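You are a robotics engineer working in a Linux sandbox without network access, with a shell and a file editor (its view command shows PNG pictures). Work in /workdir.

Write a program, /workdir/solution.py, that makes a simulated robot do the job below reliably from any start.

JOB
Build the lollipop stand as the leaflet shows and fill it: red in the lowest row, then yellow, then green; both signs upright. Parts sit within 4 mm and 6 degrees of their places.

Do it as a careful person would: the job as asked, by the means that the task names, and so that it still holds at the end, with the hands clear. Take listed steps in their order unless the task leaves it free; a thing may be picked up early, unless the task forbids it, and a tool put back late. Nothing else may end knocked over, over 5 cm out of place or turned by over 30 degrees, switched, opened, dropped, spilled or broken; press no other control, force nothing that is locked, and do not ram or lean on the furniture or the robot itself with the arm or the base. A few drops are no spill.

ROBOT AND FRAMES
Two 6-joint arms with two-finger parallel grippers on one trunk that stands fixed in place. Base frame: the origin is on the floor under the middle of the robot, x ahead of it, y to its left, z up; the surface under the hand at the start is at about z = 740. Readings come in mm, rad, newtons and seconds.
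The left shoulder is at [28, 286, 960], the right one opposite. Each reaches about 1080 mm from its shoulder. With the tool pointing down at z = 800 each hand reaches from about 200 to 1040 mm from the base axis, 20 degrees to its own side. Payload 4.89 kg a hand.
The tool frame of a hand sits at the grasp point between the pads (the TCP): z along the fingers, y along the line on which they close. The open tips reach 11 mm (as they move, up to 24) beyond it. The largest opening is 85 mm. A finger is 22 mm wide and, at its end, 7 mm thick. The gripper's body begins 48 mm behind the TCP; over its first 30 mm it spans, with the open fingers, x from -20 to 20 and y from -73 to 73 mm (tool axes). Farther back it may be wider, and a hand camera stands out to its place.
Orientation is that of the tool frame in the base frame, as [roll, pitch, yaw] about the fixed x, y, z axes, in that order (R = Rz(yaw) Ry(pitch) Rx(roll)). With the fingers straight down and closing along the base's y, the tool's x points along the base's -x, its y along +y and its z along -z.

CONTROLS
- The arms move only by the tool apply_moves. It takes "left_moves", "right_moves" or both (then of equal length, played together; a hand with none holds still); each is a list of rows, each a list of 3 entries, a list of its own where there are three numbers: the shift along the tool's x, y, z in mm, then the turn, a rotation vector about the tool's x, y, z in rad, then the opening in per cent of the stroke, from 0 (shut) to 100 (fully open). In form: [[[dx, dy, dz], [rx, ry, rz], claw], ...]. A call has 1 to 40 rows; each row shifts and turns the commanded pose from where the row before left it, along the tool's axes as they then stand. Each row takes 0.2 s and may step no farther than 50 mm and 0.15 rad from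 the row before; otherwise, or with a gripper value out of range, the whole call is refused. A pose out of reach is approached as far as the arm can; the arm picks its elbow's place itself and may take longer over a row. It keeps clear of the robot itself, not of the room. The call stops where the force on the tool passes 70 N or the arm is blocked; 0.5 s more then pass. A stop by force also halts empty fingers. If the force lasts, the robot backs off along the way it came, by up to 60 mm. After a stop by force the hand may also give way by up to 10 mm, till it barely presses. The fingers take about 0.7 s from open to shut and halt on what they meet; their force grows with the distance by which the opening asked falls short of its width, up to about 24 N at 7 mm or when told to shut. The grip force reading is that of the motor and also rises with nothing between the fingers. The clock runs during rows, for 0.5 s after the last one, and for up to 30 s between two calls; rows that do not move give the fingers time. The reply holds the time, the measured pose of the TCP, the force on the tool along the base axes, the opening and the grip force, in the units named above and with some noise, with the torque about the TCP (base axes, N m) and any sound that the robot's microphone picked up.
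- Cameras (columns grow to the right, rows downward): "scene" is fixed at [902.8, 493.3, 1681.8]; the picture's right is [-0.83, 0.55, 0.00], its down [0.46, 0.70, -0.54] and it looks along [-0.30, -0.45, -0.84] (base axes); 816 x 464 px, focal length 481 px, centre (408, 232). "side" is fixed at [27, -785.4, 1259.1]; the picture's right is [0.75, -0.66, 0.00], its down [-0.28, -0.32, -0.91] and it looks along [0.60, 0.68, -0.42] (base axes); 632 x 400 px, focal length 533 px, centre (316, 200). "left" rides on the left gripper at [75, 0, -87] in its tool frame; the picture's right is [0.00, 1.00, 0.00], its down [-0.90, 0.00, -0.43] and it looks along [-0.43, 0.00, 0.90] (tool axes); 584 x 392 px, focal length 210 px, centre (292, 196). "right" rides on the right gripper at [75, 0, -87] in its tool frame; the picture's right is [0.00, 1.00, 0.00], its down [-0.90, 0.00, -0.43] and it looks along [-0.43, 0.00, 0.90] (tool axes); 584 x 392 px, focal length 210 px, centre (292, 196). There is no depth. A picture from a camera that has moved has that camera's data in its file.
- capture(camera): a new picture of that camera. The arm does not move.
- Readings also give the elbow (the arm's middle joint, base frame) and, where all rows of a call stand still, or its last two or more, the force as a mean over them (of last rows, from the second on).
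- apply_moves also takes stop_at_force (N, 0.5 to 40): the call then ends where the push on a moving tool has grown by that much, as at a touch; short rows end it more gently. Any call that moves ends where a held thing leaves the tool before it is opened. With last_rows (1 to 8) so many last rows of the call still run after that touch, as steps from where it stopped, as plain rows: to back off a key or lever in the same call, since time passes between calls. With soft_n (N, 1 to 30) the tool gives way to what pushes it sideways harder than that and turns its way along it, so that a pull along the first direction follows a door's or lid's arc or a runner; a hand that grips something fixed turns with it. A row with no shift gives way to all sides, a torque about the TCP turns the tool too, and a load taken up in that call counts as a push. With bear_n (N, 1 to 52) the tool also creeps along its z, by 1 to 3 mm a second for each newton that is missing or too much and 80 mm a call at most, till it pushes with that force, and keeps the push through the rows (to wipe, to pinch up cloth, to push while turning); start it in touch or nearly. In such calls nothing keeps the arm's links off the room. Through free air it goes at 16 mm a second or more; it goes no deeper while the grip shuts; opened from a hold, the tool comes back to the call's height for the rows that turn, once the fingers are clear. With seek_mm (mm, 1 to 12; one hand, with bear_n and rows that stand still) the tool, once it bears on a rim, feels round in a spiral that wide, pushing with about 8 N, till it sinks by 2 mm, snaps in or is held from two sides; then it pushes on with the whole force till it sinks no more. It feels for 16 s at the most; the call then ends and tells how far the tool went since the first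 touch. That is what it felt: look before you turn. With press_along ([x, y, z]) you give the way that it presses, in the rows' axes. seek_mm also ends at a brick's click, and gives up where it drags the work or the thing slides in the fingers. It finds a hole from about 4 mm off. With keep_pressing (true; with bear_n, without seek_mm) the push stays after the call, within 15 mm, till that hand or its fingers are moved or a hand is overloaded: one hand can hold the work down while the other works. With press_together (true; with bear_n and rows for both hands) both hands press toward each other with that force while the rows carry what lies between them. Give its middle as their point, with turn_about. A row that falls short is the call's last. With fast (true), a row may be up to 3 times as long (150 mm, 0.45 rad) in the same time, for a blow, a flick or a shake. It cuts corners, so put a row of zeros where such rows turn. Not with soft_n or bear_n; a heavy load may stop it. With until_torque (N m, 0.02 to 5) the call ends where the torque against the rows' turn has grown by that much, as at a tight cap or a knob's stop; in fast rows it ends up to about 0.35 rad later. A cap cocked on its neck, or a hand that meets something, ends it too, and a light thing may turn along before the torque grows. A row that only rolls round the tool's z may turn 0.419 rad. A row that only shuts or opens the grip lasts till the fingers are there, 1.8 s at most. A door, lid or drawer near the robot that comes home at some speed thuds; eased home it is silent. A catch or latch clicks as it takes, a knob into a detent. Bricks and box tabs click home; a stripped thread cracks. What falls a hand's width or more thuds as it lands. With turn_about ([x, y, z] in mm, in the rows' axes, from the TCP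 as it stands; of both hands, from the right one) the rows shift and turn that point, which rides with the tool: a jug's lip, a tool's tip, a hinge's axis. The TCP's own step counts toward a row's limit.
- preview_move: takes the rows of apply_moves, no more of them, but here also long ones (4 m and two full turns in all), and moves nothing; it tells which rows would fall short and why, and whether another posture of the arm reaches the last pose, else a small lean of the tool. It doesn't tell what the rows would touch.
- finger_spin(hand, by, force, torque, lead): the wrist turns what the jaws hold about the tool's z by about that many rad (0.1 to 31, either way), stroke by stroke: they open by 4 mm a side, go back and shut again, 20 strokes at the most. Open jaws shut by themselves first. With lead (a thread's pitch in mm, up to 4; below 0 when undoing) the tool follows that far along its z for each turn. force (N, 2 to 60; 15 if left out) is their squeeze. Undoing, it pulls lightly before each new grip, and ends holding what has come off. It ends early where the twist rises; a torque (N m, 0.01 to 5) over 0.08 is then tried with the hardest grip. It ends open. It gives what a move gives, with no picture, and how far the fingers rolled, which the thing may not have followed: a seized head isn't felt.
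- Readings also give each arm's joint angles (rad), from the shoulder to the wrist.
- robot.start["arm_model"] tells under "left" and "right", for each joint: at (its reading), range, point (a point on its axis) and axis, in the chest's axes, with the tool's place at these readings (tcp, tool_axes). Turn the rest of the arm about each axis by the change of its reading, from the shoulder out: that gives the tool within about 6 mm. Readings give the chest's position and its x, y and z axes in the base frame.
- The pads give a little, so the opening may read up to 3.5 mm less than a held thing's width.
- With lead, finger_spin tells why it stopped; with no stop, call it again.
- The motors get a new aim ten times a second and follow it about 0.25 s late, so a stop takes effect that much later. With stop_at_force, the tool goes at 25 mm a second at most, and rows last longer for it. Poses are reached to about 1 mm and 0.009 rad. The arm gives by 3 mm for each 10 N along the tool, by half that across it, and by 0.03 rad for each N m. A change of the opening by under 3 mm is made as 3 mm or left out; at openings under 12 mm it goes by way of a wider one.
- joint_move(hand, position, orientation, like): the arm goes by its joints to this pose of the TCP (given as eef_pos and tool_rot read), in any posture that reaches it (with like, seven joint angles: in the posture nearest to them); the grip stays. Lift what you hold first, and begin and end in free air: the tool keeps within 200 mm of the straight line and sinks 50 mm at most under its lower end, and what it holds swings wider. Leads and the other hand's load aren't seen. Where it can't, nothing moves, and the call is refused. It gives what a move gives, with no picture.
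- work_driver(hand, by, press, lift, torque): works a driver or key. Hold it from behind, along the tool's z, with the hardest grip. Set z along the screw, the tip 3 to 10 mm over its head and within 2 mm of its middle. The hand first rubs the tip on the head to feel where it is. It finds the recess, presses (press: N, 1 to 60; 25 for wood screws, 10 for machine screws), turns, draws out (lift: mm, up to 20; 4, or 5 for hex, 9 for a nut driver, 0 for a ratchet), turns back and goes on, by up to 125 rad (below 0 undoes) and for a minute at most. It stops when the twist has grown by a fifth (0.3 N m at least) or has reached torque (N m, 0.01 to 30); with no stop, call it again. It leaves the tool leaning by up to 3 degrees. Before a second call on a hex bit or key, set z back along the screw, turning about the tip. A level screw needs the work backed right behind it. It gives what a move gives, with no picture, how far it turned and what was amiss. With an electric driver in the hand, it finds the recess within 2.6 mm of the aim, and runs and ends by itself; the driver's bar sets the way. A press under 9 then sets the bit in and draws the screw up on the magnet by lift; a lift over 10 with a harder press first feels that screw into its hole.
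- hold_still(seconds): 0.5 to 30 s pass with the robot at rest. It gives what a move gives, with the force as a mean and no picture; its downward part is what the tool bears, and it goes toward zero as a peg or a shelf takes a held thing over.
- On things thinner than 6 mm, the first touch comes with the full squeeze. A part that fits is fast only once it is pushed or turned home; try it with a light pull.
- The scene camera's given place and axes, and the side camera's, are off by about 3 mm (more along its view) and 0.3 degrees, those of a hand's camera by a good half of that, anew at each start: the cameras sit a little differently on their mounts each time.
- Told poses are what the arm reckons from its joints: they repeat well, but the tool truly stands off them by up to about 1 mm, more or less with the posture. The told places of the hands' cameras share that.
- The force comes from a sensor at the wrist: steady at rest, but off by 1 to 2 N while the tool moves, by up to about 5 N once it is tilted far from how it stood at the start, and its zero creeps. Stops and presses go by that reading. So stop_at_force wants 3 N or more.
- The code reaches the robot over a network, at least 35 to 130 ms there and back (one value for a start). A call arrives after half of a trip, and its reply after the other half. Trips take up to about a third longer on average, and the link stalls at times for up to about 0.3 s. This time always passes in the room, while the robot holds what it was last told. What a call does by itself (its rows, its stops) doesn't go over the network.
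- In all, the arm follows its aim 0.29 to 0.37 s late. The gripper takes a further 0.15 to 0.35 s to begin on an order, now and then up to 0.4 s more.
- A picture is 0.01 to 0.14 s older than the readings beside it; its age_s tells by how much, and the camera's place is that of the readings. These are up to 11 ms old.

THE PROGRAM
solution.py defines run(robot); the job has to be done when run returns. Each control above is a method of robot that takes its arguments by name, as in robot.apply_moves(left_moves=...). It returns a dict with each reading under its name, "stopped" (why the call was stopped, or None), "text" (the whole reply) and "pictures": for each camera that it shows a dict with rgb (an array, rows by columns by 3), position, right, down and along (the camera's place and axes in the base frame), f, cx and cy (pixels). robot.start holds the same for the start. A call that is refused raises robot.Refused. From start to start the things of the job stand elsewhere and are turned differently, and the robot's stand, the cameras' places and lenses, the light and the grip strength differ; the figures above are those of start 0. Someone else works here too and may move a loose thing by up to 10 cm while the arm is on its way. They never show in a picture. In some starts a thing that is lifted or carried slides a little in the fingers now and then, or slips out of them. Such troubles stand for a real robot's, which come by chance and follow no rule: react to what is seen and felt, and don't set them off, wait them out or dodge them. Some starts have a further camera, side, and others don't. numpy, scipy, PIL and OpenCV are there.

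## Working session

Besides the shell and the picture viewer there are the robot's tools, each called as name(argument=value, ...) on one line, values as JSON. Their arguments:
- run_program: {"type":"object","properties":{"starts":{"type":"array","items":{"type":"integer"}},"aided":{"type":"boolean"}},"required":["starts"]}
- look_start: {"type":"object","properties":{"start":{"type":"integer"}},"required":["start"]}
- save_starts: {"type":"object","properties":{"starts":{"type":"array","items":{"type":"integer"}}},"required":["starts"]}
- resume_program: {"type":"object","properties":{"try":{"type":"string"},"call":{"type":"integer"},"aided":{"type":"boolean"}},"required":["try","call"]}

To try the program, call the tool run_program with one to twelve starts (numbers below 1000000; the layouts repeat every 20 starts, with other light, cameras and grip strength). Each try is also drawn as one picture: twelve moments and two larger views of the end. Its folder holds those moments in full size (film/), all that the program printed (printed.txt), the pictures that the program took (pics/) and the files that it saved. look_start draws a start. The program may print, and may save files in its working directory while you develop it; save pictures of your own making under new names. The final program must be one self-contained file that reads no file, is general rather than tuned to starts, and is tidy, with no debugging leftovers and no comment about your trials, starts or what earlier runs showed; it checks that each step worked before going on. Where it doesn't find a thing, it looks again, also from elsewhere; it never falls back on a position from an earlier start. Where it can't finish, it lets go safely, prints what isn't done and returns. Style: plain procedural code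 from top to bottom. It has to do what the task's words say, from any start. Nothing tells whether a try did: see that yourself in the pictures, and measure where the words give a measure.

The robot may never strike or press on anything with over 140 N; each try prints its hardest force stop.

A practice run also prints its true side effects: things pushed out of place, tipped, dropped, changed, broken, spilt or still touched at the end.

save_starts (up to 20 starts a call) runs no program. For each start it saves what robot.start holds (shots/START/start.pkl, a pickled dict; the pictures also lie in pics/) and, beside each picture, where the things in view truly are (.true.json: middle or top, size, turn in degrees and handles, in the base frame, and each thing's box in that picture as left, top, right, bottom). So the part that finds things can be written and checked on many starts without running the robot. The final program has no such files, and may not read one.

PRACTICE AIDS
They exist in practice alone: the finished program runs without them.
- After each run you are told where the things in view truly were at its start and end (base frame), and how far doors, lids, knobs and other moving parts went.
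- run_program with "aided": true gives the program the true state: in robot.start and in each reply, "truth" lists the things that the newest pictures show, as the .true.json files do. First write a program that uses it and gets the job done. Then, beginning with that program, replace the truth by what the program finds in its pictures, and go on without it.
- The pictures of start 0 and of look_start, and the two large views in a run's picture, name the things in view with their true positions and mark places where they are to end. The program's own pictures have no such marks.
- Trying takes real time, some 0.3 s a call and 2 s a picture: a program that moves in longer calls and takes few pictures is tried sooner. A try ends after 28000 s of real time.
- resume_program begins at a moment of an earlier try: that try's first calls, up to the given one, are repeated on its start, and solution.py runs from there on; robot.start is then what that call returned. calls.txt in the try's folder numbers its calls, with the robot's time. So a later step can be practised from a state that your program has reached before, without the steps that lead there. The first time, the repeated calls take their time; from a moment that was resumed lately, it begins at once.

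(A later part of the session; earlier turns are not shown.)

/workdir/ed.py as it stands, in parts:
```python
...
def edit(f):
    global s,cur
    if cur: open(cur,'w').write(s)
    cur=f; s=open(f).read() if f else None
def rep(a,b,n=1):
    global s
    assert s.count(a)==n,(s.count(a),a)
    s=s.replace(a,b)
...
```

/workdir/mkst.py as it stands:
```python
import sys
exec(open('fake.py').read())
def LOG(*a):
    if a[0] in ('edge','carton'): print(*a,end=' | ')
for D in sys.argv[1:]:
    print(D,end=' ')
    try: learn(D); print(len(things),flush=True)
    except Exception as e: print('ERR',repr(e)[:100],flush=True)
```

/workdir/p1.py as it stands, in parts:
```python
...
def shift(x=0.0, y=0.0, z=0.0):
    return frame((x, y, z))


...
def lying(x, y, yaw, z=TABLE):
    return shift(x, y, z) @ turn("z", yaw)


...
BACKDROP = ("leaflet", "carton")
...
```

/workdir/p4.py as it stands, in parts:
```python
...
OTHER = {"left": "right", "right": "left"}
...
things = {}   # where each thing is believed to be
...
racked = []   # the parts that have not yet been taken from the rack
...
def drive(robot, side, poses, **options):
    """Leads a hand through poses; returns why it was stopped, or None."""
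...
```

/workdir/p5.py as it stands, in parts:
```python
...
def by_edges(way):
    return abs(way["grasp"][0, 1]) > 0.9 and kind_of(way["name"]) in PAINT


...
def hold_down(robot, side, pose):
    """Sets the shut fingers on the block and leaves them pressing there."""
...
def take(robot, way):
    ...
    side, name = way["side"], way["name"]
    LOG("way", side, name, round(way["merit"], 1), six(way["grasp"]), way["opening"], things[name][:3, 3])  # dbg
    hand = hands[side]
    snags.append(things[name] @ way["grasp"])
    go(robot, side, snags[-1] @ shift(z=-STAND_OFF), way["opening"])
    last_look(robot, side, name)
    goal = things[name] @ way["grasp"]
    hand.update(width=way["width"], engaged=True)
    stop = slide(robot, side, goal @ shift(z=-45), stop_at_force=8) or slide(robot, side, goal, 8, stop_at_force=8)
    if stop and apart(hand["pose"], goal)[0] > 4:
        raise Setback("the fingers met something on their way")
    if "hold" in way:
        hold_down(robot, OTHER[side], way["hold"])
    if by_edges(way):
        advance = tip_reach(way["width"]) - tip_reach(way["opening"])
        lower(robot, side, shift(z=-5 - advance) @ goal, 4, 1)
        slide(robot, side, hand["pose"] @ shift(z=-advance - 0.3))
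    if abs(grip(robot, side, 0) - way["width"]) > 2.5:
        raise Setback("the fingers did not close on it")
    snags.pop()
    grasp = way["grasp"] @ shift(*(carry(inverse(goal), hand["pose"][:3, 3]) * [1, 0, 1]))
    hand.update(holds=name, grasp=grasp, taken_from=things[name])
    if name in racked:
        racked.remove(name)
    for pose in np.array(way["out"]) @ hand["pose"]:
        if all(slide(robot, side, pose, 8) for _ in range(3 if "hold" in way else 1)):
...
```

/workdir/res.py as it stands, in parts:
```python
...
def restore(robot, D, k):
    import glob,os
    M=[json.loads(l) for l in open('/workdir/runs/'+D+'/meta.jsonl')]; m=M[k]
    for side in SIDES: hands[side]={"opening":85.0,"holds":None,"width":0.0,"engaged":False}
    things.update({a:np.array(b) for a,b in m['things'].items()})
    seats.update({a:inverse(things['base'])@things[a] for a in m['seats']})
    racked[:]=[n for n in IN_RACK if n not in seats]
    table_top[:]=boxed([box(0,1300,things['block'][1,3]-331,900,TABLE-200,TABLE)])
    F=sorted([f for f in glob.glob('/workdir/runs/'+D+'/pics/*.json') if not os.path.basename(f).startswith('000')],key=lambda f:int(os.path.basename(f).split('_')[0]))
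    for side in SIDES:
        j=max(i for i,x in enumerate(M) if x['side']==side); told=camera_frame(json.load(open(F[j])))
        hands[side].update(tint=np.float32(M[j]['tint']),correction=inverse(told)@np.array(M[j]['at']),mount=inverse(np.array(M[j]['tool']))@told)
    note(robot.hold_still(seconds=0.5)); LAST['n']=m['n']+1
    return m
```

```bash
cd /workdir && for r in 043_start37 044_start37 045_start77 046_start37 047_start77 048_start37 049_start77; do echo "=== $r"; grep -v '^   #' runs/$r/log.txt | awk '/^way/{f=1} f' | grep '^   \.\|!!!' | sed -n 4,16p | sed 's/err\[[^]]*\]//; s/the force on the tool passed//; s/stop_at_force/saf/' | cut -c1-135; done
```

```text
=== 043_start37
   .51 l t124 n21  at[ 714.6 -219.1  884.1]  F[1.3, -1.0, -0.5] gap40.5  
   .53 l t126 n1 {'saf': 8} at[ 706.5 -231.8  866. ]  F[0.9, -0.8, 0.0] gap40.5  
   .54 l t128 n6 {'saf': 8} at[ 691.9 -257.6  831. ]  F[1.1, -0.6, -0.4] gap40.5  
   .55 l t130 n1  at[ 691.9 -257.6  831.2]  F[0.6, -1.0, -0.4] gap25.2  
   .56 r t132 n1  at[ 400.7 -600.3 1100.6]  F[-0.2, 0.0, -0.1] gap0.0  
   .57 r t135 n11  at[ 638.  -300.4  818.5]  F[1.0, -1.0, -0.1] gap0.0 stopped in row 11 (left hand): the held thing left the tool; the
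!!!!! freeing the lollipops the arm did not get there (stopped in row 11 (left hand): the held thing left the tool; the commanded pose 
   .58 l t137 n4 {'saf': 15} at[ 692.3 -257.6  856.6]  F[0.8, -1.1, -0.6] gap0.0  
   .59 l t138 n1  at[ 692.3 -257.7  856.6]  F[1.0, -1.0, -0.5] gap32.8  
   .60 l t140 n6  at[ 714.8 -218.8  910.4]  F[0.6, -1.2, -0.7] gap32.8  
   .61 r t143 n11  at[ 399.7 -598.9 1100. ]  F[0.5, 0.2, -0.5] gap0.0  
   .62 r t144 n1  at[ 400.  -600.8 1100.3]  F[0.5, -0.1, -0.2] gap0.0  
   .63 r t146 n1  at[ 400.  -600.8 1100.3]  F[0.6, 0.1, -0.1] gap85.3  
=== 044_start37
   .57 l t124 n21  at[ 715.  -219.2  885.5]  F[1.3, -0.8, -0.3] gap40.5  
   .59 l t126 n1 {'saf': 8} at[ 706.6 -232.   865.1]  F[1.0, -0.4, -0.2] gap40.5  
   .60 l t129 n6 {'saf': 8} at[ 692.5 -257.2  831.8]  F[0.9, -0.9, -0.1] gap40.5  
   .61 r t130 n1  at[ 400.4 -600.2 1099.7]  F[0.2, 0.0, 0.1] gap0.0  
   .62 r t133 n11  at[ 644.2 -304.6  820.3]  F[1.1, -1.0, 1.0] gap0.0  
   .63 r t134 n1  at[ 642.9 -304.3  818.8]  F[1.3, -0.5, 0.4] gap0.0  
   .64 r t137 n15 {'saf': 6} at[ 643.3 -304.6  794.2]  F[0.9, -0.7, 1.6] gap0.0 stopped in row 11 (right hand): the force on the tool c
   .65 r t140 n11  at[ 643.1 -304.9  794.1]  F[0.6, 2.6, 10.8] gap0.0  
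   .66 l t142 n1  at[ 692.1 -256.8  832.3]  F[0.0, -6.1, -0.1] gap25.6  
   .67 l t144 n6  at[ 690.7 -257.4  875.8]  F[1.0, -0.7, -0.5] gap0.0 stopped in row 6 (left hand): the held thing left the tool; the c
!!!!! freeing the lollipops it slipped out of the fingers
   .68 l t145 n1  at[ 690.7 -257.4  875.8]  F[0.9, -1.0, -0.5] gap32.8  
   .69 l t147 n6  at[ 713.8 -218.8  929.7]  F[0.7, -1.2, -0.5] gap32.8  
=== 045_start77
   .58 l t122 n21  at[ 717.4 -219.9  885. ]  F[0.3, 0.6, 0.4] gap39.6  
   .59 l t123 n1  at[ 715.7 -219.8  884.1]  F[1.0, 0.9, 0.3] gap39.6  
   .61 l t125 n1 {'saf': 8} at[ 705.3 -231.5  865.4]  F[0.8, 0.8, 0.0] gap39.6  
   .62 l t128 n6 {'saf': 8} at[ 691.7 -257.5  832.3]  F[1.0, 1.0, -0.3] gap39.6  
   .63 r t130 n1  at[ 400.3 -600.  1099.9]  F[-0.5, -0.4, 0.4] gap0.0  
   .64 r t133 n11  at[ 642.6 -304.8  819.6]  F[0.6, -1.8, 2.6] gap0.0  
   .65 r t136 n16 {'saf': 6} at[ 642.8 -305.   794. ]  F[0.4, -0.9, 2.7] gap0.0 stopped in row 12 (right hand): the force on the tool c
   .66 r t139 n11  at[ 642.7 -305.   793.9]  F[-1.9, -0.3, 11.7] gap0.0  
   .67 l t140 n1  at[ 690.6 -257.9  831.5]  F[0.3, -0.5, 0.0] gap25.2  
   .68 l t141 n6  at[ 691.2 -257.7  830.8]  F[1.7, 3.2, 1.7] gap25.5 stopped in row 1 (right hand):  its limit at 70 N (the readings ar
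!!!!! freeing the lollipops it did not come free
   .69 l t142 n4 {'saf': 15} at[ 690.6 -256.8  831.7]  F[0.5, -2.6, 0.4] gap25.5 stopped in row 2 (left hand): the force on the tool ch
   .70 l t143 n2  at[ 690.9 -258.3  876.6]  F[0.7, 0.5, 0.1] gap0.0 stopped in row 2 (left hand): the held thing left the tool; the com
=== 046_start37
   .57 l t126 n20  at[ 670.  -201.1  871.9]  F[0.6, -1.4, 0.4] gap40.5  
   .58 l t128 n1  at[ 668.5 -202.2  873. ]  F[0.7, -1.3, -0.3] gap40.5  
   .60 l t130 n1 {'saf': 8} at[ 670.5 -220.4  853.3]  F[0.7, -1.9, 0.4] gap40.5  
   .61 l t133 n6 {'saf': 8} at[ 681.  -255.9  827.5]  F[0.6, -1.6, 0.5] gap40.5  
   .62 r t135 n1  at[ 399.9 -600.6 1099.6]  F[-0.2, 0.5, -0.1] gap0.0  
   .63 r t138 n11  at[ 639.5 -310.3  814.4]  F[1.9, -2.0, 2.2] gap0.0  
   .64 r t140 n16 {'saf': 6} at[ 640.2 -310.8  792.6]  F[2.4, -1.3, 2.2] gap0.0 stopped in row 10 (right hand): the force on the tool c
   .65 r t143 n11  at[ 640.1 -310.9  792.5]  F[1.0, -0.2, 12.4] gap0.0  
   .66 l t145 n1  at[ 680.3 -257.2  828.1]  F[0.0, -10.4, 6.3] gap25.6  
   .67 l t146 n1  at[ 685.7 -255.9  828.6]  F[-3.8, -0.4, 2.5] gap25.6  
   .68 l t147 n2  at[ 693.1 -257.   828.4]  F[-6.5, 0.6, 2.8] gap25.2  
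   .69 l t148 n2  at[ 702.4 -257.5  828. ]  F[-4.0, -1.0, 3.6] gap25.2  
   .70 l t149 n1  at[ 708.5 -257.9  827.3]  F[-5.3, -1.2, 6.5] gap24.8  
=== 047_start77
   .58 l t123 n20  at[ 671.  -203.1  875.2]  F[-3.2, 1.5, 0.8] gap39.6  
   .59 l t124 n1  at[ 669.2 -203.2  874.3]  F[-2.4, 1.4, 0.5] gap39.6  
   .61 l t126 n1 {'saf': 8} at[ 668.8 -219.1  850.7]  F[-3.0, 1.7, 0.6] gap39.6  
   .62 l t128 n6 {'saf': 8} at[ 679.1 -255.6  828.2]  F[-3.1, 1.5, 0.7] gap39.6  
   .63 r t130 n1  at[ 400.6 -600.4 1100. ]  F[0.3, -0.3, 0.2] gap0.0  
   .64 r t134 n14  at[ 649.  -312.8  815.1]  F[0.7, -1.9, 2.5] gap0.0  
   .65 r t137 n16 {'saf': 6} at[ 649.2 -313.1  792.3]  F[1.2, -2.0, 3.5] gap0.0 stopped in row 11 (right hand): the force on the tool c
   .66 r t140 n11  at[ 649.2 -313.3  792.1]  F[0.8, -1.7, 16.7] gap0.0  
   .67 l t141 n1  at[ 678.4 -255.5  829.5]  F[-3.9, 2.1, 1.6] gap25.5  
   .68 l t142 n1  at[ 684.3 -256.6  829.5]  F[-6.6, -1.9, 2.5] gap25.5  
   .69 l t143 n2  at[ 690.5 -255.8  829.2]  F[-13.3, -1.1, 2.2] gap25.5  
   .70 l t144 n2  at[ 697.7 -255.3  828.5]  F[-15.6, 1.6, 2.1] gap25.5  
   .71 l t145 n2  at[ 706.1 -255.1  827.5]  F[-15.2, 0.4, 2.9] gap25.5  
=== 048_start37
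   .57 l t132 n21  at[ 686.9 -209.4  884.2]  F[0.3, -0.9, 0.1] gap40.5  
   .59 l t135 n1 {'saf': 8} at[ 683.4 -226.3  865. ]  F[0.8, -1.0, 0.3] gap40.5  
   .60 l t137 n6 {'saf': 8} at[ 685.4 -256.2  831.6]  F[0.7, -1.1, 0.5] gap40.5  
   .61 r t140 n1  at[ 400.4 -600.5 1100.2]  F[0.2, 0.1, 0.3] gap0.0  
   .62 r t143 n11  at[ 637.9 -309.7  813.7]  F[1.1, -1.7, 1.3] gap0.0  
   .63 r t144 n1  at[ 639.8 -310.3  814.5]  F[1.9, -1.3, 1.4] gap0.0  
   .64 r t146 n16 {'saf': 6} at[ 639.9 -310.2  792.5]  F[2.6, -1.2, 2.4] gap0.0 stopped in row 10 (right hand): the force on the tool c
   .65 r t149 n11  at[ 639.8 -310.4  792.3]  F[1.0, -0.7, 15.1] gap0.0  
   .66 l t151 n1  at[ 686.1 -255.1  832.4]  F[1.5, 2.1, 1.5] gap25.2 stopped in row 1 (right hand):  its limit at 70 N (the readings ar
   .67 l t160 n40  at[ 688.8 -257.3  833.9]  F[0.8, -1.1, -0.4] gap25.6  
   .68 l t168 n40  at[ 683.2 -255.6  837.7]  F[0.4, -1.3, 0.0] gap25.6  
   .69 l t177 n40  at[ 685.3 -256.5  840. ]  F[0.7, -1.1, 0.0] gap25.6  
   .70 l t186 n40  at[ 688.9 -255.9  841.9]  F[1.1, -1.4, 0.2] gap25.6  
=== 049_start77
   .58 l t129 n21  at[ 689.2 -210.1  885.3]  F[-1.3, 0.7, 0.5] gap39.6  
   .59 l t130 n1  at[ 686.4 -212.7  885.3]  F[-1.1, 1.2, 0.1] gap39.6  
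   .61 l t132 n1 {'saf': 8} at[ 682.2 -222.2  862. ]  F[-1.7, 1.3, 0.4] gap39.6  
   .62 l t135 n6 {'saf': 8} at[ 682.7 -255.2  830.1]  F[-1.9, 1.1, 0.5] gap39.6  
   .63 r t137 n1  at[ 400.5 -600.3 1099.7]  F[0.0, 0.0, 0.2] gap0.0  
   .64 r t140 n11  at[ 638.9 -309.8  815.7]  F[0.8, -1.5, 3.2] gap0.0  
   .65 r t140 n1  at[ 639.1 -310.6  813.6]  F[1.3, -0.9, 3.0] gap0.0  
   .66 r t143 n15 {'saf': 6} at[ 639.1 -310.7  792.3]  F[0.7, -1.6, 3.9] gap0.0 stopped in row 10 (right hand): the force on the tool c
   .67 r t146 n11  at[ 639.  -310.8  792.2]  F[-1.1, -0.1, 13.8] gap0.0  
   .68 l t147 n1  at[ 682.2 -253.8  830.6]  F[-1.2, -0.7, 0.2] gap25.2  
   .69 l t154 n40  at[ 685.  -254.8  829.9]  F[1.6, 1.0, -4.7] gap25.2 stopped in row 28 (left hand):  its limit at 70 N (the readings 
!!!!! freeing the lollipops it did not come free
   .70 l t154 n4 {'saf': 15} at[ 685.3 -255.1  827.7]  F[0.0, 1.1, -0.2] gap23.3 stopped in row 1 (left hand): the force on the tool ch
```

```bash
cd /workdir && for r in 044_start37 046_start37 048_start37 049_start77; do echo "=== $r"; diff <(sed -n '/^def take/,/^def bring/p' runs/$r/solution.py) <(sed -n '/^def take/,/^def bring/p' p5.py) | grep '^<' | cut -c1-170; done
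```

```text
=== 044_start37
< def take_picture(robot, side):
<     hand, reply = hands[side], robot.capture(camera=side)
<     picture = reply["pictures"][side]
<     told = camera_frame(picture)
<     view = {"side": side, "rgb": picture["rgb"].astype(np.float32) / hand["tint"], "channels": {},
<             "at": told @ hand["correction"], "tool": told @ inverse(hand["mount"]),
<             "f": picture["f"], "centre": np.array([picture["cx"], picture["cy"]]) - 0.5,
<             "depths": np.full(picture["rgb"].shape[:2], 5000, np.float32)}
<     view["open"] = free_of(view, [carry(view["tool"], piece) for piece in hand_outline(hand["gap"])])
<     snap(view, reply)  # dbg
<     return view
< 
< 
< def look(robot, side, point, azimuths, slope, distance):
<     """Pictures of a point from each azimuth that can be reached, at about a slope from the vertical."""
<     views = []
<     for azimuth in azimuths:
<         poses = np.array([lying(*point[:2], azimuth + swing, point[2]) @ turn("y", slope * share) @ shift(z=distance + extra)
<                           @ turn("z", roll) @ turn("y", -11) @ DOWN @ shift(-75, 0, 87)
<                           for share, swing, extra in ((1, 0, 0), (1, 15, 0), (1, -15, 0), (0.6, 0, 0), (0.6, 0, 50))
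<                           for roll in (0, 60, -60, 120, -120, 180)])
<         obstacles = table_top + surroundings(side)
<         for pose in poses[clearance(side, poses, 85, obstacles) > 20][:4]:
<             if route(side, hands[side]["pose"], pose, hands[side]["gap"], obstacles) and go(robot, side, pose, 85, insist=False):
<                 views.append(take_picture(robot, side))
<                 break
<     return views
< 
< 
< def by_reach(point):
<     return sorted(SIDES, key=lambda side: np.linalg.norm(point - SHOULDER * MIRROR[side]))
< 
< 
< def survey(robot, attempt):
<     """Pictures of the whole table from above, from other places at each attempt."""
<     offset = ((0, 0), (-30, 45), (10, -45), (-60, 0))[attempt % 4]
<     stations = {"left": ((560, 260, 15), (740, 260, 0)), "right": ((560, -400, 15), (740, -400, 0), (740, -100, 0), (560, -100, 15))}
<     views = []
<     for side in sorted(SIDES, key=lambda side: -apart(hands[side]["pose"], REST[side])[0]):
<         for x, y, lean in stations[side]:
<             go(robot, side, lying(x + offset[0], y + offset[1], 180, 1060) @ turn("y", -lean) @ DOWN, 85)
<             views.append(take_picture(robot, side))
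<     return views
< 
< 
< # ---------------------------------------------------------------- learning where things are
< 
< FLAT = np.array([1, 1, 0, 0, 0, 0.25])
< WIDE = (12, 6, 3, 2.5)
< 
< 
< def loose(kind):
<     return [name for name in things if kind_of(name) == kind and name not in seats]
< 
< 
< def set_base(T):
<     things["base"] = T
<     things.update({name: T @ seat for name, seat in seats.items()})
< 
< 
< def others(*names):
<     """The pieces of all things that may hide something, but for the named ones."""
<     return [piece for name, T in things.items() if name not in (*names, "base", "leaflet") for piece in pieces_of(name, T)]
< 
< 
< def past_things(views, *names):
<     """Pictures that know where the base and the other things block the sight of the named ones."""
<     return [behind(view, others(*names) + pieces_of("base", things["base"])) for view in views]
< 
< 
< def calibrate(robot, side):
<     """Sees the base from four sides, which shows how the hand's camera really sits."""
<     base, views = things["base"], []
<     for swing in (-125, -45, 45, 125):
<         azimuth = heading(base[:3, 3] - SHOULDER * MIRROR[side]) + 180 + swing
<         poses = np.array([lying(*base[:2, 3], azimuth + change, 940) @ shift(-40) @ DOWN for change in (0, 15, -15, 30, -30)])
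<         for pose in poses[clearance(side, poses, 85, surroundings(side), margin=3) > 15][:1]:
<             go(robot, side, pose, 85)
<             views.append(take_picture(robot, side))
<     base, share, correction = fit_outline([(view, SHAPES["base"], "dark") for view in views], base, 20 * FLAT, WIDE,
<                                           camera=[1.2, 1.2, 2, 0.15, 0.15, 0.15])
<     LOG("cal", side, round(share, 2), six(correction), six(base))  # dbg
<     if share < 0.55:
<         raise Setback("the base is not where it was seen")
<     set_base(base)
<     return views, correction
< 
< 
< def face_base(views):
<     """Turns the base's frame so that its front is at the slot of the price plate."""
<     def slot_depth(base):
<         points = carry(base @ SEATS["plate"][0], [[(x, y, 12) for x in range(-36, 37, 6)] for y in (-7, 0, 7)])
<         shades = np.array([sample(channel(view, "shade"), project(view, points)[0], np.nan) for view in views])
<         return np.nanmedian(shades[:, 1] - np.maximum(shades[:, 0], shades[:, 2]))
< 
<     LOG("slot", [slot_depth(things["base"] @ turn("z", yaw)) for yaw in (0, 180)])  # dbg
<     set_base(max((things["base"] @ turn("z", yaw) for yaw in (0, 180)), key=slot_depth))
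< 
< 
< def find_rack(views):
<     score, rack = search(views, rack_probes(racked), range(0, 360, 3), cell=4)[0]
<     LOG("rack", round(score, 2), six(rack))  # dbg
<     if score > 0.45:
<         things["rack"] = rack
<         things.update({name: rack @ IN_RACK[name] for name in racked})
<     elif racked:
<         raise Setback("the rack is not to be seen")
< 
< 
< def uncovered(view, name):
<     """A picture without what may hide an upright flat part or look like it, and without its foot."""
<     local, half = inverse(things[name]), np.abs(SHAPES[kind_of(name)])[..., 0].max()
<     front = np.sign(carry(local, view["at"][:3, 3])[1])
<     hiding = [piece for other, at in things.items() if other not in (name, "base", "rack", "leaflet") for piece in pieces_of(other, at)
<               if kind_of(other) == kind_of(name) or (front * carry(local, piece)[:, 1]).max() > 0]
<     return without(view, hiding + [carry(things[name], box(-half - 3, half + 3, -4, 4, -10, 13))])
< 
< 
< def fit_base(views, spread=2, reaches=(8, 4, 2.5)):
<     """The base's frame as its outline and those of the cheeks on it show it, and the share that was met."""
<     sights = [(without(view, others()), SHAPES["base"], "dark") for view in views]
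<     sights += [(uncovered(view, name), pieces_of(name, seat), "blue") for name, seat in seats.items() if kind_of(name) == "cheek" for view in views]
<     base, share, _ = fit_outline(sights, things["base"], spread * FLAT, reaches)
<     LOG("base", len(views), round(share, 2), six(inverse(things["base"]) @ base), off("base", base))  # dbg
<     return base, share
< 
< 
< def fit_part(views, name):
<     """A part's frame as the pictures show it, and whether they show it well."""
<     T, kind = things[name], kind_of(name)
<     if kind == "rail":
<         views = [without(view, others(*(n for n in things if kind_of(n) in ("cheek", "rail", "rack", "block"))), 1) for view in views]
<         T, rings = fit_dots(views, RAIL_HOLES, T, "blue", 6, (5, 5, 5, 0.5, 4, 3))
<         LOG("fit", name, rings, six(T), off(name, T))  # dbg
<         return T, rings >= max(4, 2.4 * len(views))
<     standing = T[2, 2] > 0.98 and not any(hand["holds"] for hand in hands.values())
<     if standing:
<         T = T @ turned(name, "x", np.degrees(np.arcsin(T[2, 1])) * -(kind == "plate"))
<     sights = [(uncovered(view, name), SHAPES[kind], PAINT[kind]) for view in views]
<     T, share, _ = fit_outline(sights, T, (5, 5, 5, 0.15 if standing and kind == "plate" else 2, 3, 3), WIDE)
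<     LOG("fit", name, round(share, 2), six(T), off(name, T))  # dbg
<     return T, share > 0.5
< 
< 
< def find_block(views):
<     score, block = search(views, rim_probes("is wood", 75, 95, 28, 1, 9), range(0, 180, 4), cell=4)[0]
<     LOG("block", round(score, 2), six(block))  # dbg
<     if score < 0.55:
<         raise Setback("the block is not to be seen")
<     things["block"] = fit_dots(views, BLOCK_HOLES, block, "shade", 2.5, 20 * FLAT, 10)[0]
< 
< 
< def find_table_edge(views):
<     """Notes where the table ends on the right."""
<     area = np.repeat(things["block"][:2, 3], 2) + [-260, 0, -520, -130]
<     light, seen = plan_map(views, "light", TABLE, area, 1.0)
<     steps = np.median((light[:, 6:] - light[:, :-6]) * (seen[:, 6:] == seen[:, :-6]), axis=0)
<     edge = area[2] + 3 + np.argmax(np.convolve(steps, np.ones(5), "same"))
<     LOG("edge", edge - things["block"][1, 3], steps.max())  # dbg
<     table_top[:] = boxed([box(0, 1300, edge - 2, 900, TABLE - 200, TABLE)])
< 
< 
< def find_base(views):
<     """Finds the base again: where it was, or else anywhere on the table."""
<     old = things["base"]
<     base, share = fit_base(views, 4)
<     if share < 0.5:
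<         set_base(search(views, base_probes(), heading(old[:3, 0]) + np.arange(-60, 61, 3))[0][1])
<         base, share = fit_base(views, 10, WIDE)
<     set_base(base if share >= 0.5 and sum(apart(base, old)) > 4 else old)
<     if share < 0.5:
<         raise Setback("the base is not to be seen")
< 
< 
< def renew(kind, frames):
<     """Replaces what is believed of the loose things of a kind."""
<     for name in loose(kind):
<         del things[name]
<     for T in frames:
<         things[next(f"{kind} {n}" for n in itertools.count(1) if f"{kind} {n}" not in things)] = T
< 
< 
< def find_rails(views):
<     """Notes the loose rails; returns whether all were found."""
<     taken, found = [things[name] for name in seats if kind_of(name) == "rail"], []
<     if len(taken) == 3:
<         return True
<     guesses = [things[name] for name in loose("rail")] + [things["base"] @ seat for seat in SEATS["rail"] if seats]
<     for T in guesses + [T for _, T in search(views, rail_probes(), range(0, 180, 2), count=12, spacing=15)]:
<         T, rings = fit_dots(views, RAIL_HOLES, T, "blue", 6, 6 * FLAT, 5)
<         LOG("rail 0", rings, six(T))  # dbg
<         clear = all(nearness(np.array([solids_of("rail", T)]), solids_of("rail", other))[0] > -8 for other in found + taken)
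<         if rings >= 4 and clear:
<             found.append(T)
<         if len(found + taken) == 3:
<             break
<     renew("rail", found)
<     return len(found + taken) == 3
< 
< 
< def find_fallen(robot, name, views):
<     """Finds a part that may lie anyhow: roughly in pictures of the table, then from close by."""
<     kind = kind_of(name)
<     alike = [piece for other, T in things.items() if other != name and kind_of(other) in (kind, PAINT.get(kind), "leaflet") for piece in pieces_of(other, T)]
<     guesses = [things["base"] @ seat for seat in SEATS[kind]] + [things["rack"] @ T for other, T in IN_RACK.items() if other == name]
<     views = [without(view, alike) for view in past_things(views, name)]
<     things[name], score = hunt(views, kind, guesses + [things.get(name, guesses[0])], things["base"])
<     LOG("hunt", name, round(score), six(things[name]))  # dbg
<     middle = carry(things[name], middle_of(name))
<     close = []
<     for side, azimuths in zip(by_reach(middle), ([55, 125, 235, 305], [20, 90, 160, 200, 270, 340])):
<         if len(close) < 3:
<             close += look(robot, side, middle, heading(things[name][:3, 0]) + np.array(azimuths), 40, 270)
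<     views += [without(view, alike) for view in past_things(close, name)]
<     things[name], score = hunt(views, kind, guesses + [things[name]], things["base"])
<     LOG("hunt", name, round(score), six(things[name]), things[name][2, :3].round(2).tolist(), off(name, things[name]))  # dbg
<     if score < 30:
<         del things[name]
<         raise Setback("it is not to be seen")
<     if kind == "rail":
<         rolled = [things[name] @ turned(name, "x", roll) for roll in (180, 0, 90, -90, 45, -45)]
<         T, rings = max((fit_dots(close, RAIL_HOLES, T, "blue", 6, (5, 5, 5, 3, 3, 3)) for T in rolled), key=lambda fit: fit[1])
<         LOG("rolls", rings, T[2, :3].round(2).tolist())  # dbg
<         things[name] = T if rings >= 3 else rolled[0]
<     else:
<         T, seen = fit_part(close, name)
<         things[name] = T if seen else things[name]
<         if kind != "cheek":
<             things[name] = print_upward(past_things(close, name), kind, things[name])
<     fallen.append(name)
< 
< 
< def find_lollipops(robot, views, colour):
<     """Notes the loose lollipops of a colour, with a closer look at doubtful ones; returns whether all were found."""
<     def prepared(views):
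<         return [without(view, alike, 3) for view in past_things(views, *(name for hue in COLOURS for name in loose(hue)))]
< 
<     def is_new(centre):
<         return len(planted + found) < 4 and all(np.linalg.norm(centre - T[:3, 3]) > 20 for T in planted + found)
< 
<     planted, found, doubts = [things[name] for name in seats if kind_of(name) == colour], [], []
<     if len(planted) == 4:
<         return True
<     alike = [piece for T in planted for piece in pieces_of(colour, T)] + pieces_of("plate", things.get("plate", np.eye(4))) * (colour == "yellow")
<     views, highest_rest = prepared(views), 200 if seats else 55
<     balls = find_balls(views, colour, WORK_AREA, (13, 27, 41, 60, 80))
<     if seats:
<         balls += find_balls(views, colour, np.repeat(things["base"][:2, 3], 2) + [-150, 150, -150, 150], range(70, 180, 13))
<     pictured = [s for name in ("leaflet", "sign") if name in things for s in solids_of(name, things[name])]
<     for _, centre in sorted(balls, key=lambda ball: -ball[0]):
<         if is_new(centre) and nearness(np.array([[solid(shift(*centre))]]), pictured)[0] > 8:
<             T, wrapper, stick = spot_lollipop(views, colour, centre, highest_rest)
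<             LOG(colour, centre, T[:3, 3], np.round(T[:3, 2], 2).tolist(), round(wrapper, 2), round(stick, 2))  # dbg
<             if wrapper > 0.78 and stick > 0.3 and is_new(T[:3, 3]):
<                 found.append(T)
<             elif wrapper > 0.4:
<                 doubts.append((wrapper, T[:3, 3]))
<     for centre in [centre for _, centre in sorted(doubts, key=lambda doubt: -doubt[0]) if is_new(centre)][:5]:
<         if is_new(centre):
<             close = prepared(look(robot, by_reach(centre)[0], centre, (0, 90, 180, 270), 25, 200))
<             T, wrapper, stick = spot_lollipop(close or views, colour, centre, highest_rest)
<             LOG("doubt", colour, centre, T[:3, 3], np.round(T[:3, 2], 2).tolist(), round(wrapper, 2), round(stick, 2))  # dbg
<             if wrapper > (0.68 if stick > 0.1 else 0.85) and is_new(T[:3, 3]):
<                 found.append(T)
<     renew(colour, found)
<     return len(planted + found) == 4
< 
< 
< def learn_table(robot, attempt):
<     """Finds all things, and the tint and the true place of each hand's camera."""
<     things.clear()
<     for hand in hands.values():
<         hand.update(tint=np.ones(3, np.float32), correction=np.eye(4))
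<     views = survey(robot, attempt)
<     for side in SIDES:
<         hands[side]["tint"] = table_tint([view for view in views if view["side"] == side])
< truncated lines 278-1904 >
...  if not all([find_rails(views)] + [find_lollipops(robot, views, colour) for colour in COLOURS]):
<         raise Setback("not all rails and lollipops are to be seen")
< 
< # ---------------------------------------------------------------- choosing a grasp
< # A grasp is (cost, the tool's frame in the thing's frame, opening before it, width held).
< 
< STAND_OFF = 70.0
< RISE = {"cheek": 50, "plate": 50, "rail": 50, "sign": 68, "green": 45, "yellow": 45, "red": 45}
< MOUTH = {"cheek": 12, "plate": 12, "rail": 13, "sign": 30}
< # For dragging a part: how wide the fingers stand, and where they press.
< PRESS = {"cheek": (45, [(-28, 0, 42), (0, 0, 20)]), "plate": (40, [(0, 0, 21)]),
<          "rail": (85, [(x, 0, 12) for x in (0, 60, -60)]), "sign": (85, [(x, 0, 47) for x in (0, 55, -55)])}
< 
< 
< def face_grasps(kind):
<     """Grasps from above on a part's faces; deep ones near its centre of mass cost least."""
<     width, middle, heights, offsets, openings = {
<         "cheek": (6, -21, (54, 58, 62, 66, 70), (0,), (20, 15)), "plate": (4, 0, (25, 30), (0, 18, -18), (20, 14)),
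<         "rail": (24, 0, (12.5, 16, 20), (0, 20, -20, 46, -46), (40, 32)), "sign": (4, 0, (48, 56, 64, 72, 76, 80), (0,), (20, 14)),
<     }[kind]
<     return [(0.25 * (z - heights[0]) + 0.06 * abs(offset) + 0.04 * abs(tilt) + 0.15 * (openings[0] - opening),
<              shift(middle + offset, 0, z) @ turn("z", flip) @ turn("y", tilt) @ DOWN @ shift(z=-14), opening, width)
<             for z in heights for offset in offsets for tilt in (0, 15, -15, 25, -25, 45, -45) for flip in (0, 180) for opening in openings]
< 
< 
< def rim_grasps(kind, tilts):
<     """Grasps on a flat part's faces from anywhere around its rim, tilted from above by any of some angles."""
<     (x0, _, _), (x1, half, z1) = np.min(SHAPES[kind], (0, 1)), np.max(SHAPES[kind], (0, 1))
<     spots = [(x, 0, z) for x in np.linspace(x0 + 11, x1 - 11, int(x1 / 14)) for z in np.linspace(14, z1 - 14, int(z1 / 19))]
<     spots = [spot for spot in spots if any((spot >= piece[0]).all() and (spot <= piece[7]).all() for piece in SHAPES[kind])]
<     centre = np.mean(spots, 0)
<     grasps = [(7 + 0.07 * np.linalg.norm(spot - centre) + 0.01 * abs(tilt), shift(*spot) @ turn("z", flip) @ turn("y", tilt) @ DOWN @ shift(z=-14), 20, 2 * half)
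<               for spot in spots for tilt in tilts for flip in (0, 180)]
<     rooms = nearness(placed(np.array([grasp[1] for grasp in grasps]), hand_solids(20)), boxed(SHAPES[kind]))
<     return [grasp for grasp, room in zip(grasps, rooms) if room > 4]
< 
< 
< def edge_grasps(kind, slants):
<     """Grasps on the side edges of a part that lies on its face, with the hand slanted toward the part's top."""
<     spans = {"cheek": ((0, -41, 82, 62), (2, -62, 125, 20)), "plate": ((0, 0, 33, 80),)}.get(kind, ())
<     grasps = []
<     for (cost, x, z, width), face, slant, flip, depth in itertools.product(spans, (1, -1), slants, (90, -90), (6, 0.5)):
<         G = turn("x", face * (slant - 90)) @ turn("z", flip) @ DOWN
<         corner = min(carry(G, [(a, 0, tip_reach(width)) for a in (-11, 11)]), key=lambda point: face * point[1] - 0.01 * point[2])
<         grasps.append((6 + cost + 0.05 * abs(slant) - 0.2 * depth, shift(*([x, -face * depth, z] - corner)) @ G, min(width + 12, 85), width))
<     return grasps
< 
< 
< def by_edges(way):
<     return abs(way["grasp"][0, 1]) > 0.9 and kind_of(way["name"]) in PAINT
< 
< 
< def ball_grasps(name):
<     """Grasps on a lollipop's ball from all around above it; more finely graded where it has fallen on the stand."""
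<     T = things[name]
<     upright = inverse(T) @ shift(*T[:3, 3]) @ turn("z", heading(things["base"][:3, 0]))
<     leans = itertools.product((12, 24, 36, 48), range(0, 360, 30)) if on_stand(T) else itertools.product((18, 36), range(0, 360, 45))
<     return [(0.02 * lean + 0.4 * (depth - 16) + 0.15 * (40 - opening),
<              upright @ turn("z", toward) @ turn("y", lean) @ turn("z", roll - toward) @ DOWN @ shift(z=-depth), opening, 25)
<             for lean, toward in [(0, 0), *leans] for roll in range(0, 360, 15) for depth in (16, 20, 22.5) for opening in (40, 31)]
< 
< 
< def placing_grasps(name):
<     """Grasps from which a thing can be put in its place; a lollipop's are on the ball, slanted from its stick."""
<     kind = kind_of(name)
<     if kind not in COLOURS:
<         reach = {"cheek": 60, "sign": 100}.get(kind) if name in fallen else None
<         return face_grasps(kind) + edge_grasps(kind, (20, 32, 45)) + (rim_grasps(kind, range(-reach, reach + 1, 20)) if reach else [])
<     grasps = [(0.06 * abs(slant - 43) + 2.0 * bool(flip) + 0.15 * (40 - opening),
<                turn("z", roll) @ turn("y", -slant) @ shift(3, 0, -16) @ turn("z", flip), opening, 25)
<               for slant in (31, 41, 51, 61) for roll in range(0, 360, 15) for flip in (0, 180) for opening in (40, 33)]
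<     if on_stand(things[name]):
<         grasps += [(cost + 4, G, *sizes) for cost, G, *sizes in ball_grasps(name) if G[2, 2] > 0.5]
<     return grasps
< 
< 
< def moving_grasps(name):
<     """All grasps by which a thing can be taken as it lies."""
<     kind = kind_of(name)
<     if kind in PAINT:
<         return edge_grasps(kind, (0, 20, -20, 40, -40)) + rim_grasps(kind, range(-180, 180, 20))
<     if kind == "rail":
<         return [(0.03 * abs(x) + 0.04 * abs(tilt) + 0.15 * (40 - opening), turned(name, "x", rail_roll(name)) @ shift(x, 0, 17)
<                  @ turn("z", flip) @ turn("y", tilt) @ DOWN @ shift(z=-24), opening, 24.5)
<                 for x in range(-75, 76, 15) for tilt in (0, 20, -20) for flip in (0, 180) for opening in (40, 32)]
<     on_stick = [(1.5 + 0.05 * (along - 38) + 0.15 * (20 - opening),
<                  shift(z=along) @ turn("z", roll) @ turn("y", -slant) @ shift(z=-21) @ turn("z", flip), opening, 4)
<                 for along in (38, 50, 60) for slant in (81, 100) for roll in range(-30, 31, 15) for flip in (0, 180) for opening in (20, 13)]
<     return ball_grasps(name) + on_stick
< 
< 
< def rail_roll(name):
<     """The quarter turns about its length that a rail lacks to be upright."""
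<     return max((0, 90, -90, 180), key=lambda roll: (things[name] @ turn("x", roll))[2, 2])
< 
< 
< def on_stand(T):
<     """Whether a frame's origin is over the base."""
<     return (np.abs(carry(inverse(things["base"]), T[:3, 3])[:2]) < SHAPES["base"][0][7, :2]).all()
< 
< 
< def lodged(T):
<     """Whether a lollipop's stick is lodged in the block."""
<     slack = 15 if T[2, 2] < -0.6 else -4
<     return (np.abs(carry(inverse(things["block"]) @ T, (0, 0, STICK))) < SHAPES["block"][0][7] + [slack, slack, -4]).all()
< 
< 
< def twisting(T):
<     """The moves that twist a lodged lollipop to and fro while they draw it out along its stick, and then lift it."""
<     moves = [T @ shift(z=-0.4 * k) @ turn("z", 22 * (-1) ** k) @ inverse(T) for k in range(60)]
<     drawn = shift(*(-35 * T[:3, 2]))
<     return moves + [drawn, shift(z=70) @ drawn]
< 
< 
< def way_out(side, name, T, grasp, obstacles):
<     """The moves that free a thing: straight up, but a lollipop on the stand may first need drawing out along its stick."""
<     def room(pull):
<         path = line(T, shift(*(-pull * T[:3, 2])) @ T, 6)
<         path = path[1:] + line(path[-1], shift(z=110) @ path[-1], 6)
<         return min(clearance(side, np.array(path) @ grasp, 25, obstacles, load_of(name, grasp)).min(), 1) - 0.02 * pull
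< 
<     if kind_of(name) in COLOURS and lodged(T):
<         return twisting(T)
<     if kind_of(name) not in COLOURS or not on_stand(T):
<         return [shift(z=RISE[kind_of(name)])]
<     drawn = shift(*(-max((0, 15, 30, 45, 60), key=room) * T[:3, 2]))
<     return [drawn, shift(z=110) @ drawn]
< 
< 
< def release_opening(width):
<     return float(np.clip(width + 8, 14, 85))
< 
< 
< def room_at(side, poses, opening, width, obstacles, own=()):
<     """The least clearance of a hand that comes to each pose open and leaves it upward shut, or the other way round."""
<     poses = np.array(poses)
<     room = np.where(clearance(side, poses, width, table_top) > 0.3, 99.0, -99.0)
<     steps = [(poses @ shift(z=-back), opening, obstacles + list(own)) for back in (0, 12, 25, 45, STAND_OFF)]
<     for moved, gap, solids in steps + [(shift(z=up) @ poses, width, obstacles) for up in (0, 25, 68)]:
<         room[room > 0] = np.minimum(room[room > 0], clearance(side, moved[room > 0], gap, solids))
<     return room
< 
< 
< def rated_grasps(name, grasps, sides, world):
<     """The grasps that are free, as (merit, side, grasp), the best first."""
<     T, rated = world[name], []
<     for side, sizes in itertools.product(sides, {grasp[2:] for grasp in grasps}):
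<         group = [grasp for grasp in grasps if grasp[2:] == sizes and (T @ grasp[1])[2, 2] < (0.2 if name == "sign" else -0.35)]
<         if group:
<             rooms = room_at(side, [T @ grasp[1] for grasp in group], *sizes, surroundings(side, name, world), solids_of(name, T))
<             for room, grasp in zip(rooms, group):
<                 if room > 1:
<                     tool = T @ grasp[1]
<                     failures = sum(sum(apart(tool, snag)) < 25 for snag in snags)
<                     rated.append((min(room, 7) - grasp[0] - 3 * abs(tool[2, 1]) - 0.5 * sides.index(side) - 3 * failures, side, grasp))
<     return sorted(rated, key=lambda entry: -entry[0])
< 
< 
< def plan(name, grasps, targets, sides=None, world=None, rated=None):
<     """The best way to bring a thing to one of the targets, or None."""
<     world, best = world or things, None
<     rise = shift(z=RISE[kind_of(name)])
<     for merit, side, (_, G, opening, width) in (rated or rated_grasps(name, grasps, sides or by_reach(world[name][:3, 3]), world))[:200 if name in fallen else 60]:
<         if best and merit <= best["merit"]:
<             break
<         obstacles, ends = surroundings(side, name, world), [target @ G for target in targets]
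<         rooms = room_at(side, ends, release_opening(width), width, obstacles)
<         merits = np.where(rooms > 1.5, merit - np.maximum(4 - rooms, 0) - np.linspace(0, 2, len(targets)) * (len(targets) > 2), -99)
<         out = way_out(side, name, world[name], G, obstacles)
<         for k in np.argsort(-merits)[:3]:
<             if rooms[k] < 1.5 or best and merits[k] <= best["merit"]:
<                 break
<             if route(side, out[-1] @ world[name] @ G, rise @ ends[k], width, table_top + obstacles, load_of(name, G)):
<                 best = {"name": name, "side": side, "grasp": G, "opening": opening, "width": width, "out": out,
<                         "target": targets[k], "merit": merits[k]}
<     return best
< 
< 
< def best_plan(names, targets):
<     plans = [plan(name, placing_grasps(name), targets) for name in names]
<     return max((way for way in plans if way), key=lambda way: way["merit"], default=None)
< 
< 
< def spare_places(name, world, tipping):
<     """Free places where a thing could be laid on the table, the nearest first.
< 
<     A rail that is not upright is set on its edge, so that it tips a quarter turn toward upright;
<     a flat part that is held by its faces is set on its edge, so that it tips over flat.
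<     """
<     kind, margin = kind_of(name), 100 if tipping else 45
<     if kind in COLOURS:
<         rests, yaws = [pointing((0, 0, BALL), (np.sqrt(STICK ** 2 - (BALL - STICK_RADIUS) ** 2), 0, STICK_RADIUS - BALL))], (0, 40, -40, 80, -80)
<     else:
<         rolls = ((30, -30, 150, -150) if tipping else (90, -90)) if kind in PAINT else (52 * np.sign(rail_roll(name)) - rail_roll(name),)
<         rests, yaws = [turn("x", roll) @ shift(*-middle_of(name)) for roll in rolls], range(0, 360, 30)
<         rests = [shift(z=-np.min(pieces_of(name, rest), (0, 1))[2]) @ rest for rest in rests]
<     spots = itertools.product(np.arange(420, things["leaflet"][0, 3] - 90, 40), np.arange(things["block"][1, 3] - 200, 400, 40))
<     places = np.array([lying(x, y, yaw) @ rest for x, y in spots for yaw in yaws for rest in rests])
<     places = places[nearness(placed(places, solids_of(name, np.eye(4))), surroundings("left", name, {**things, **world}), 120) > margin]
<     far = np.linalg.norm(places[:, :3, 3] - things[name][:3, 3], axis=1)
<     return places[np.argsort(far + np.random.default_rng(len(snags)).uniform(0, 150, len(far)))]
< 
< 
< def aside_plan(name, targets, world):
<     """A way to lay a thing down where, in a world, it can be taken to one of the targets; or None."""
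<     kind, ways = kind_of(name), []
<     rated = rated_grasps(name, moving_grasps(name), by_reach(things[name][:3, 3]), things)
<     tipping = bool(rated) and kind in PAINT and rated[0][2][3] < 10
<     for place in spare_places(name, world, tipping)[:60] if rated else ():
<         later = {"merit": 7} if kind == "rail" or tipping else plan(name, placing_grasps(name), targets, world={**world, name: place})
<         rolls = range(0, 360, 10) if kind in COLOURS else (0,)
<         way = later and plan(name, None, [shift(z=1) @ place @ turn("z", roll) for roll in rolls], rated=rated[:20 + len(ways) * 10])
<         if way:
<             ways.append((way["merit"] + later["merit"], way))
<             if len(ways) > 7 or later["merit"] > 6 and way["merit"] > rated[0][0] - 2:
<                 break
<     return max(ways, key=lambda entry: entry[0], default=(0, None))[1]
< 
< 
< # ---------------------------------------------------------------- taking and putting down
< 
< def last_look(robot, side, name):
<     """Makes sure from the stand-off that a rail or a lollipop still lies where it was seen."""
<     if kind_of(name) in COLOURS:
<         T, wrapper, stick = fit_lollipop([take_picture(robot, side)], kind_of(name), things[name], (3, 3, 0, 1.5, 0))
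<         LOG("pre", round(wrapper, 2), round(stick, 2), six(inverse(things[name]) @ T), off(name, T))  # dbg
<         if wrapper < 0.7 or apart(T, things[name])[0] > 7:
<             raise Setback("it is not where it was seen")
<         things[name] = T
<     elif kind_of(name) == "rail" and things[name][2, 2] > 0.9:
<         if fit_dots([take_picture(robot, side)], RAIL_HOLES, things[name], "blue", 6, 2 * FLAT, 5)[1] < 2:
<             raise Setback("it is not where it was seen")
< 
< 
< def hold_down(robot, side, pose):
<     """Sets the shut fingers on the block and leaves them pressing there."""
<     hand = hands[side]
<     go(robot, side, shift(z=25) @ pose, 0)
<     hand.update(width=0.0, engaged=True)
<     if lower(robot, side, shift(z=-20) @ pose) < 3:
<         raise Setback("the block is not where it was seen")
<     slide(robot, side, shift(z=-4) @ hand["pose"], 0.4)
< 
< 
<     stations = [hand["pose"], *(np.array(way["out"]) @ hand["pose"])]
<     if drive(robot, side, [pose for A, B in zip(stations, stations[1:]) for pose in line(A, B, 8)]):
<         raise Setback("it did not come free")
```

```bash
cd /workdir
python - <<'E'
exec(open('ed.py').read())
edit('res.py')
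rep('''    racked[:]=''','''    things.setdefault('carton',lying(things['block'][0,3]+247,things['leaflet'][1,3],0))
    racked[:]=''')
edit('p5.py')
rep('''    if "hold" in way:
        hold_down(robot, OTHER[side], way["hold"])
    if by_edges(way):''','''    if "hold" in way:
        hold_down(robot, OTHER[side], way["hold"])
        hand["opening"], way = 0, dict(way, out=way["out"][1:], pulled=way["out"][0])
        drive(robot, side, [hand["pose"], way["pulled"] @ hand["pose"]])
        goal = way["pulled"] @ goal
        way["out"] = [np.eye(4), shift(z=110)]
    if by_edges(way):''')
edit(None)
E
./build.sh p1.py p2.py p3.py dbg.py p4.py p5.py res.py exl2.py; for r in 041_start17 042_start57 043_start37 043_start77; do python - <<E
import json
M=[json.loads(l) for l in open('runs/$r/meta.jsonl')]
k=next(i for i,m in enumerate(M) if m['who'].startswith('last_look')); print('$r',M[k]['n'],M[k-1]['n'],M[k-1]['who'])
E
grep -n " 106.1 \| 104.6 \| 125.7 \| 126.5 " runs/$r/calls.txt; done
```

```text
041_start17 59 54 look<find_lollipops
54:54 125.7 s capture
042_start57 60 54 look<find_lollipops
54:54 126.5 s capture
043_start37 52 47 look<find_lollipops
47:47 106.1 s capture
043_start77 53 47 look<find_lollipops
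46:46 104.6 s apply_moves
47:47 104.6 s capture
```

resume_program(try="043_start37", call=47)

```text
start 37: the program ran to its end; ended at 966 s after 367 calls; force stops 4, the hardest at 70 N; side effects: none; picture: runs/057_start37/film.png
truly, at the start (base frame, mm): stand base middle [650.0, 29.0, 749.0], turned 176.0 degrees; stepped cheek middle [749.0, 361.0, 826.0], turned -95.0 degrees; stepped cheek middle [703.0, 366.0, 826.0], turned -95.0 degrees; price plate middle [692.0, 241.0, 767.0], turned -95.0 degrees; pink sign middle [789.0, 318.0, 793.0], turned -95.0 degrees; white rail middle [536.0, 334.0, 752.0], turned -102.0 degrees; strawberry lollipop middle [444.0, -109.0, 748.0], turned 121.0 degrees; strawberry lollipop middle [656.0, -463.0, 748.0], turned -42.0 degrees; strawberry lollipop middle [516.0, -261.0, 748.0], turned -1.0 degrees; strawberry lollipop middle [685.0, -269.0, 790.0], turned -109.0 degrees; white rail middle [322.0, 70.0, 752.0], turned 113.0 degrees; lemon lollipop middle [713.0, -186.0, 748.0], turned -155.0 degrees; lemon lollipop middle [780.0, -147.0, 748.0], turned -15.0 degrees; lemon lollipop middle [625.0, -433.0, 748.0], turned -117.0 degrees; lemon lollipop middle [754.0, -278.0, 748.0], turned 115.0 degrees; white rail middle [634.0, 300.0, 752.0], turned -86.0 degrees
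truly, at the end (base frame, mm): stand base middle [650.0, 29.0, 749.0], turned 176.0 degrees; stepped cheek middle [749.0, 361.0, 826.0], turned -95.0 degrees; stepped cheek middle [703.0, 366.0, 826.0], turned -95.0 degrees; price plate middle [692.0, 241.0, 767.0], turned -95.0 degrees; pink sign middle [789.0, 318.0, 793.0], turned -95.0 degrees; white rail middle [536.0, 334.0, 752.0], turned -102.0 degrees; strawberry lollipop middle [444.0, -109.0, 748.0], turned 121.0 degrees; strawberry lollipop middle [656.0, -463.0, 748.0], turned -42.0 degrees; strawberry lollipop middle [516.0, -261.0, 748.0], turned -1.0 degrees; strawberry lollipop middle [792.0, -232.0, 807.0], turned -135.0 degrees; white rail middle [322.0, 70.0, 752.0], turned 113.0 degrees; lemon lollipop middle [713.0, -182.0, 753.0], turned -157.0 degrees; lemon lollipop middle [781.0, -142.0, 748.0], turned -14.0 degrees; lemon lollipop middle [625.0, -433.0, 748.0], turned -117.0 degrees; lemon lollipop middle [783.0, -274.0, 748.0], turned 92.0 degrees; white rail middle [634.0, 300.0, 752.0], turned -86.0 degrees
freeing the lollipops: the fingers did not close on it
freeing the lollipops: the fingers did not close on it
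freeing the lollipops: the fingers did not close on it
freeing the lollipops: the fingers did not close on it
freeing the lollipops: the fingers did not close on it
freeing the lollipops: the fingers did not close on it
freeing the lollipops: the fingers did not close on it
freeing the lollipops: it slipped out of the fingers
```

resume_program(try="043_start77", call=47)

```text
start 77: the program ran to its end; ended at 1074 s after 427 calls; force stops 1, the hardest at 70 N; side effects: none; picture: runs/058_start77/film.png
truly, at the start (base frame, mm): stand base middle [650.0, 29.0, 749.0], turned 176.0 degrees; stepped cheek middle [749.0, 361.0, 826.0], turned -95.0 degrees; stepped cheek middle [703.0, 365.0, 826.0], turned -95.0 degrees; price plate middle [692.0, 241.0, 767.0], turned -95.0 degrees; pink sign middle [789.0, 317.0, 793.0], turned -95.0 degrees; white rail middle [536.0, 334.0, 752.0], turned -102.0 degrees; strawberry lollipop middle [444.0, -109.0, 748.0], turned 121.0 degrees; strawberry lollipop middle [656.0, -464.0, 748.0], turned -42.0 degrees; strawberry lollipop middle [516.0, -261.0, 748.0], turned -1.0 degrees; strawberry lollipop middle [685.0, -269.0, 790.0], turned -109.0 degrees; white rail middle [322.0, 70.0, 752.0], turned 113.0 degrees; lemon lollipop middle [713.0, -186.0, 748.0], turned -155.0 degrees; lemon lollipop middle [780.0, -148.0, 748.0], turned -15.0 degrees; lemon lollipop middle [624.0, -434.0, 748.0], turned -117.0 degrees; lemon lollipop middle [754.0, -278.0, 748.0], turned 115.0 degrees; white rail middle [634.0, 300.0, 752.0], turned -86.0 degrees
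truly, at the end (base frame, mm): stand base middle [650.0, 29.0, 749.0], turned 176.0 degrees; stepped cheek middle [749.0, 361.0, 826.0], turned -95.0 degrees; stepped cheek middle [703.0, 365.0, 826.0], turned -95.0 degrees; price plate middle [692.0, 241.0, 767.0], turned -95.0 degrees; pink sign middle [789.0, 317.0, 793.0], turned -95.0 degrees; white rail middle [536.0, 334.0, 752.0], turned -102.0 degrees; strawberry lollipop middle [444.0, -109.0, 748.0], turned 121.0 degrees; strawberry lollipop middle [667.0, -532.0, 748.0], turned 115.0 degrees; strawberry lollipop middle [509.0, -264.0, 748.0], turned -1.0 degrees; strawberry lollipop middle [502.0, -544.0, 748.0], turned -165.0 degrees; white rail middle [322.0, 70.0, 752.0], turned 113.0 degrees; lemon lollipop middle [713.0, -186.0, 748.0], turned -155.0 degrees; lemon lollipop middle [780.0, -148.0, 748.0], turned -15.0 degrees; lemon lollipop middle [637.0, -513.0, 748.0], turned 47.0 degrees; lemon lollipop middle [754.0, -278.0, 748.0], turned 115.0 degrees; white rail middle [634.0, 300.0, 752.0], turned -86.0 degrees
freeing the lollipops: the fingers did not close on it
freeing the lollipops: the fingers did not close on it
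freeing the lollipops: the fingers did not close on it
freeing the lollipops: the fingers did not close on it
freeing the lollipops: the fingers did not close on it
freeing the lollipops: the fingers did not close on it
freeing the lollipops: the fingers did not close on it
freeing the lollipops: it slipped out of the fingers
```

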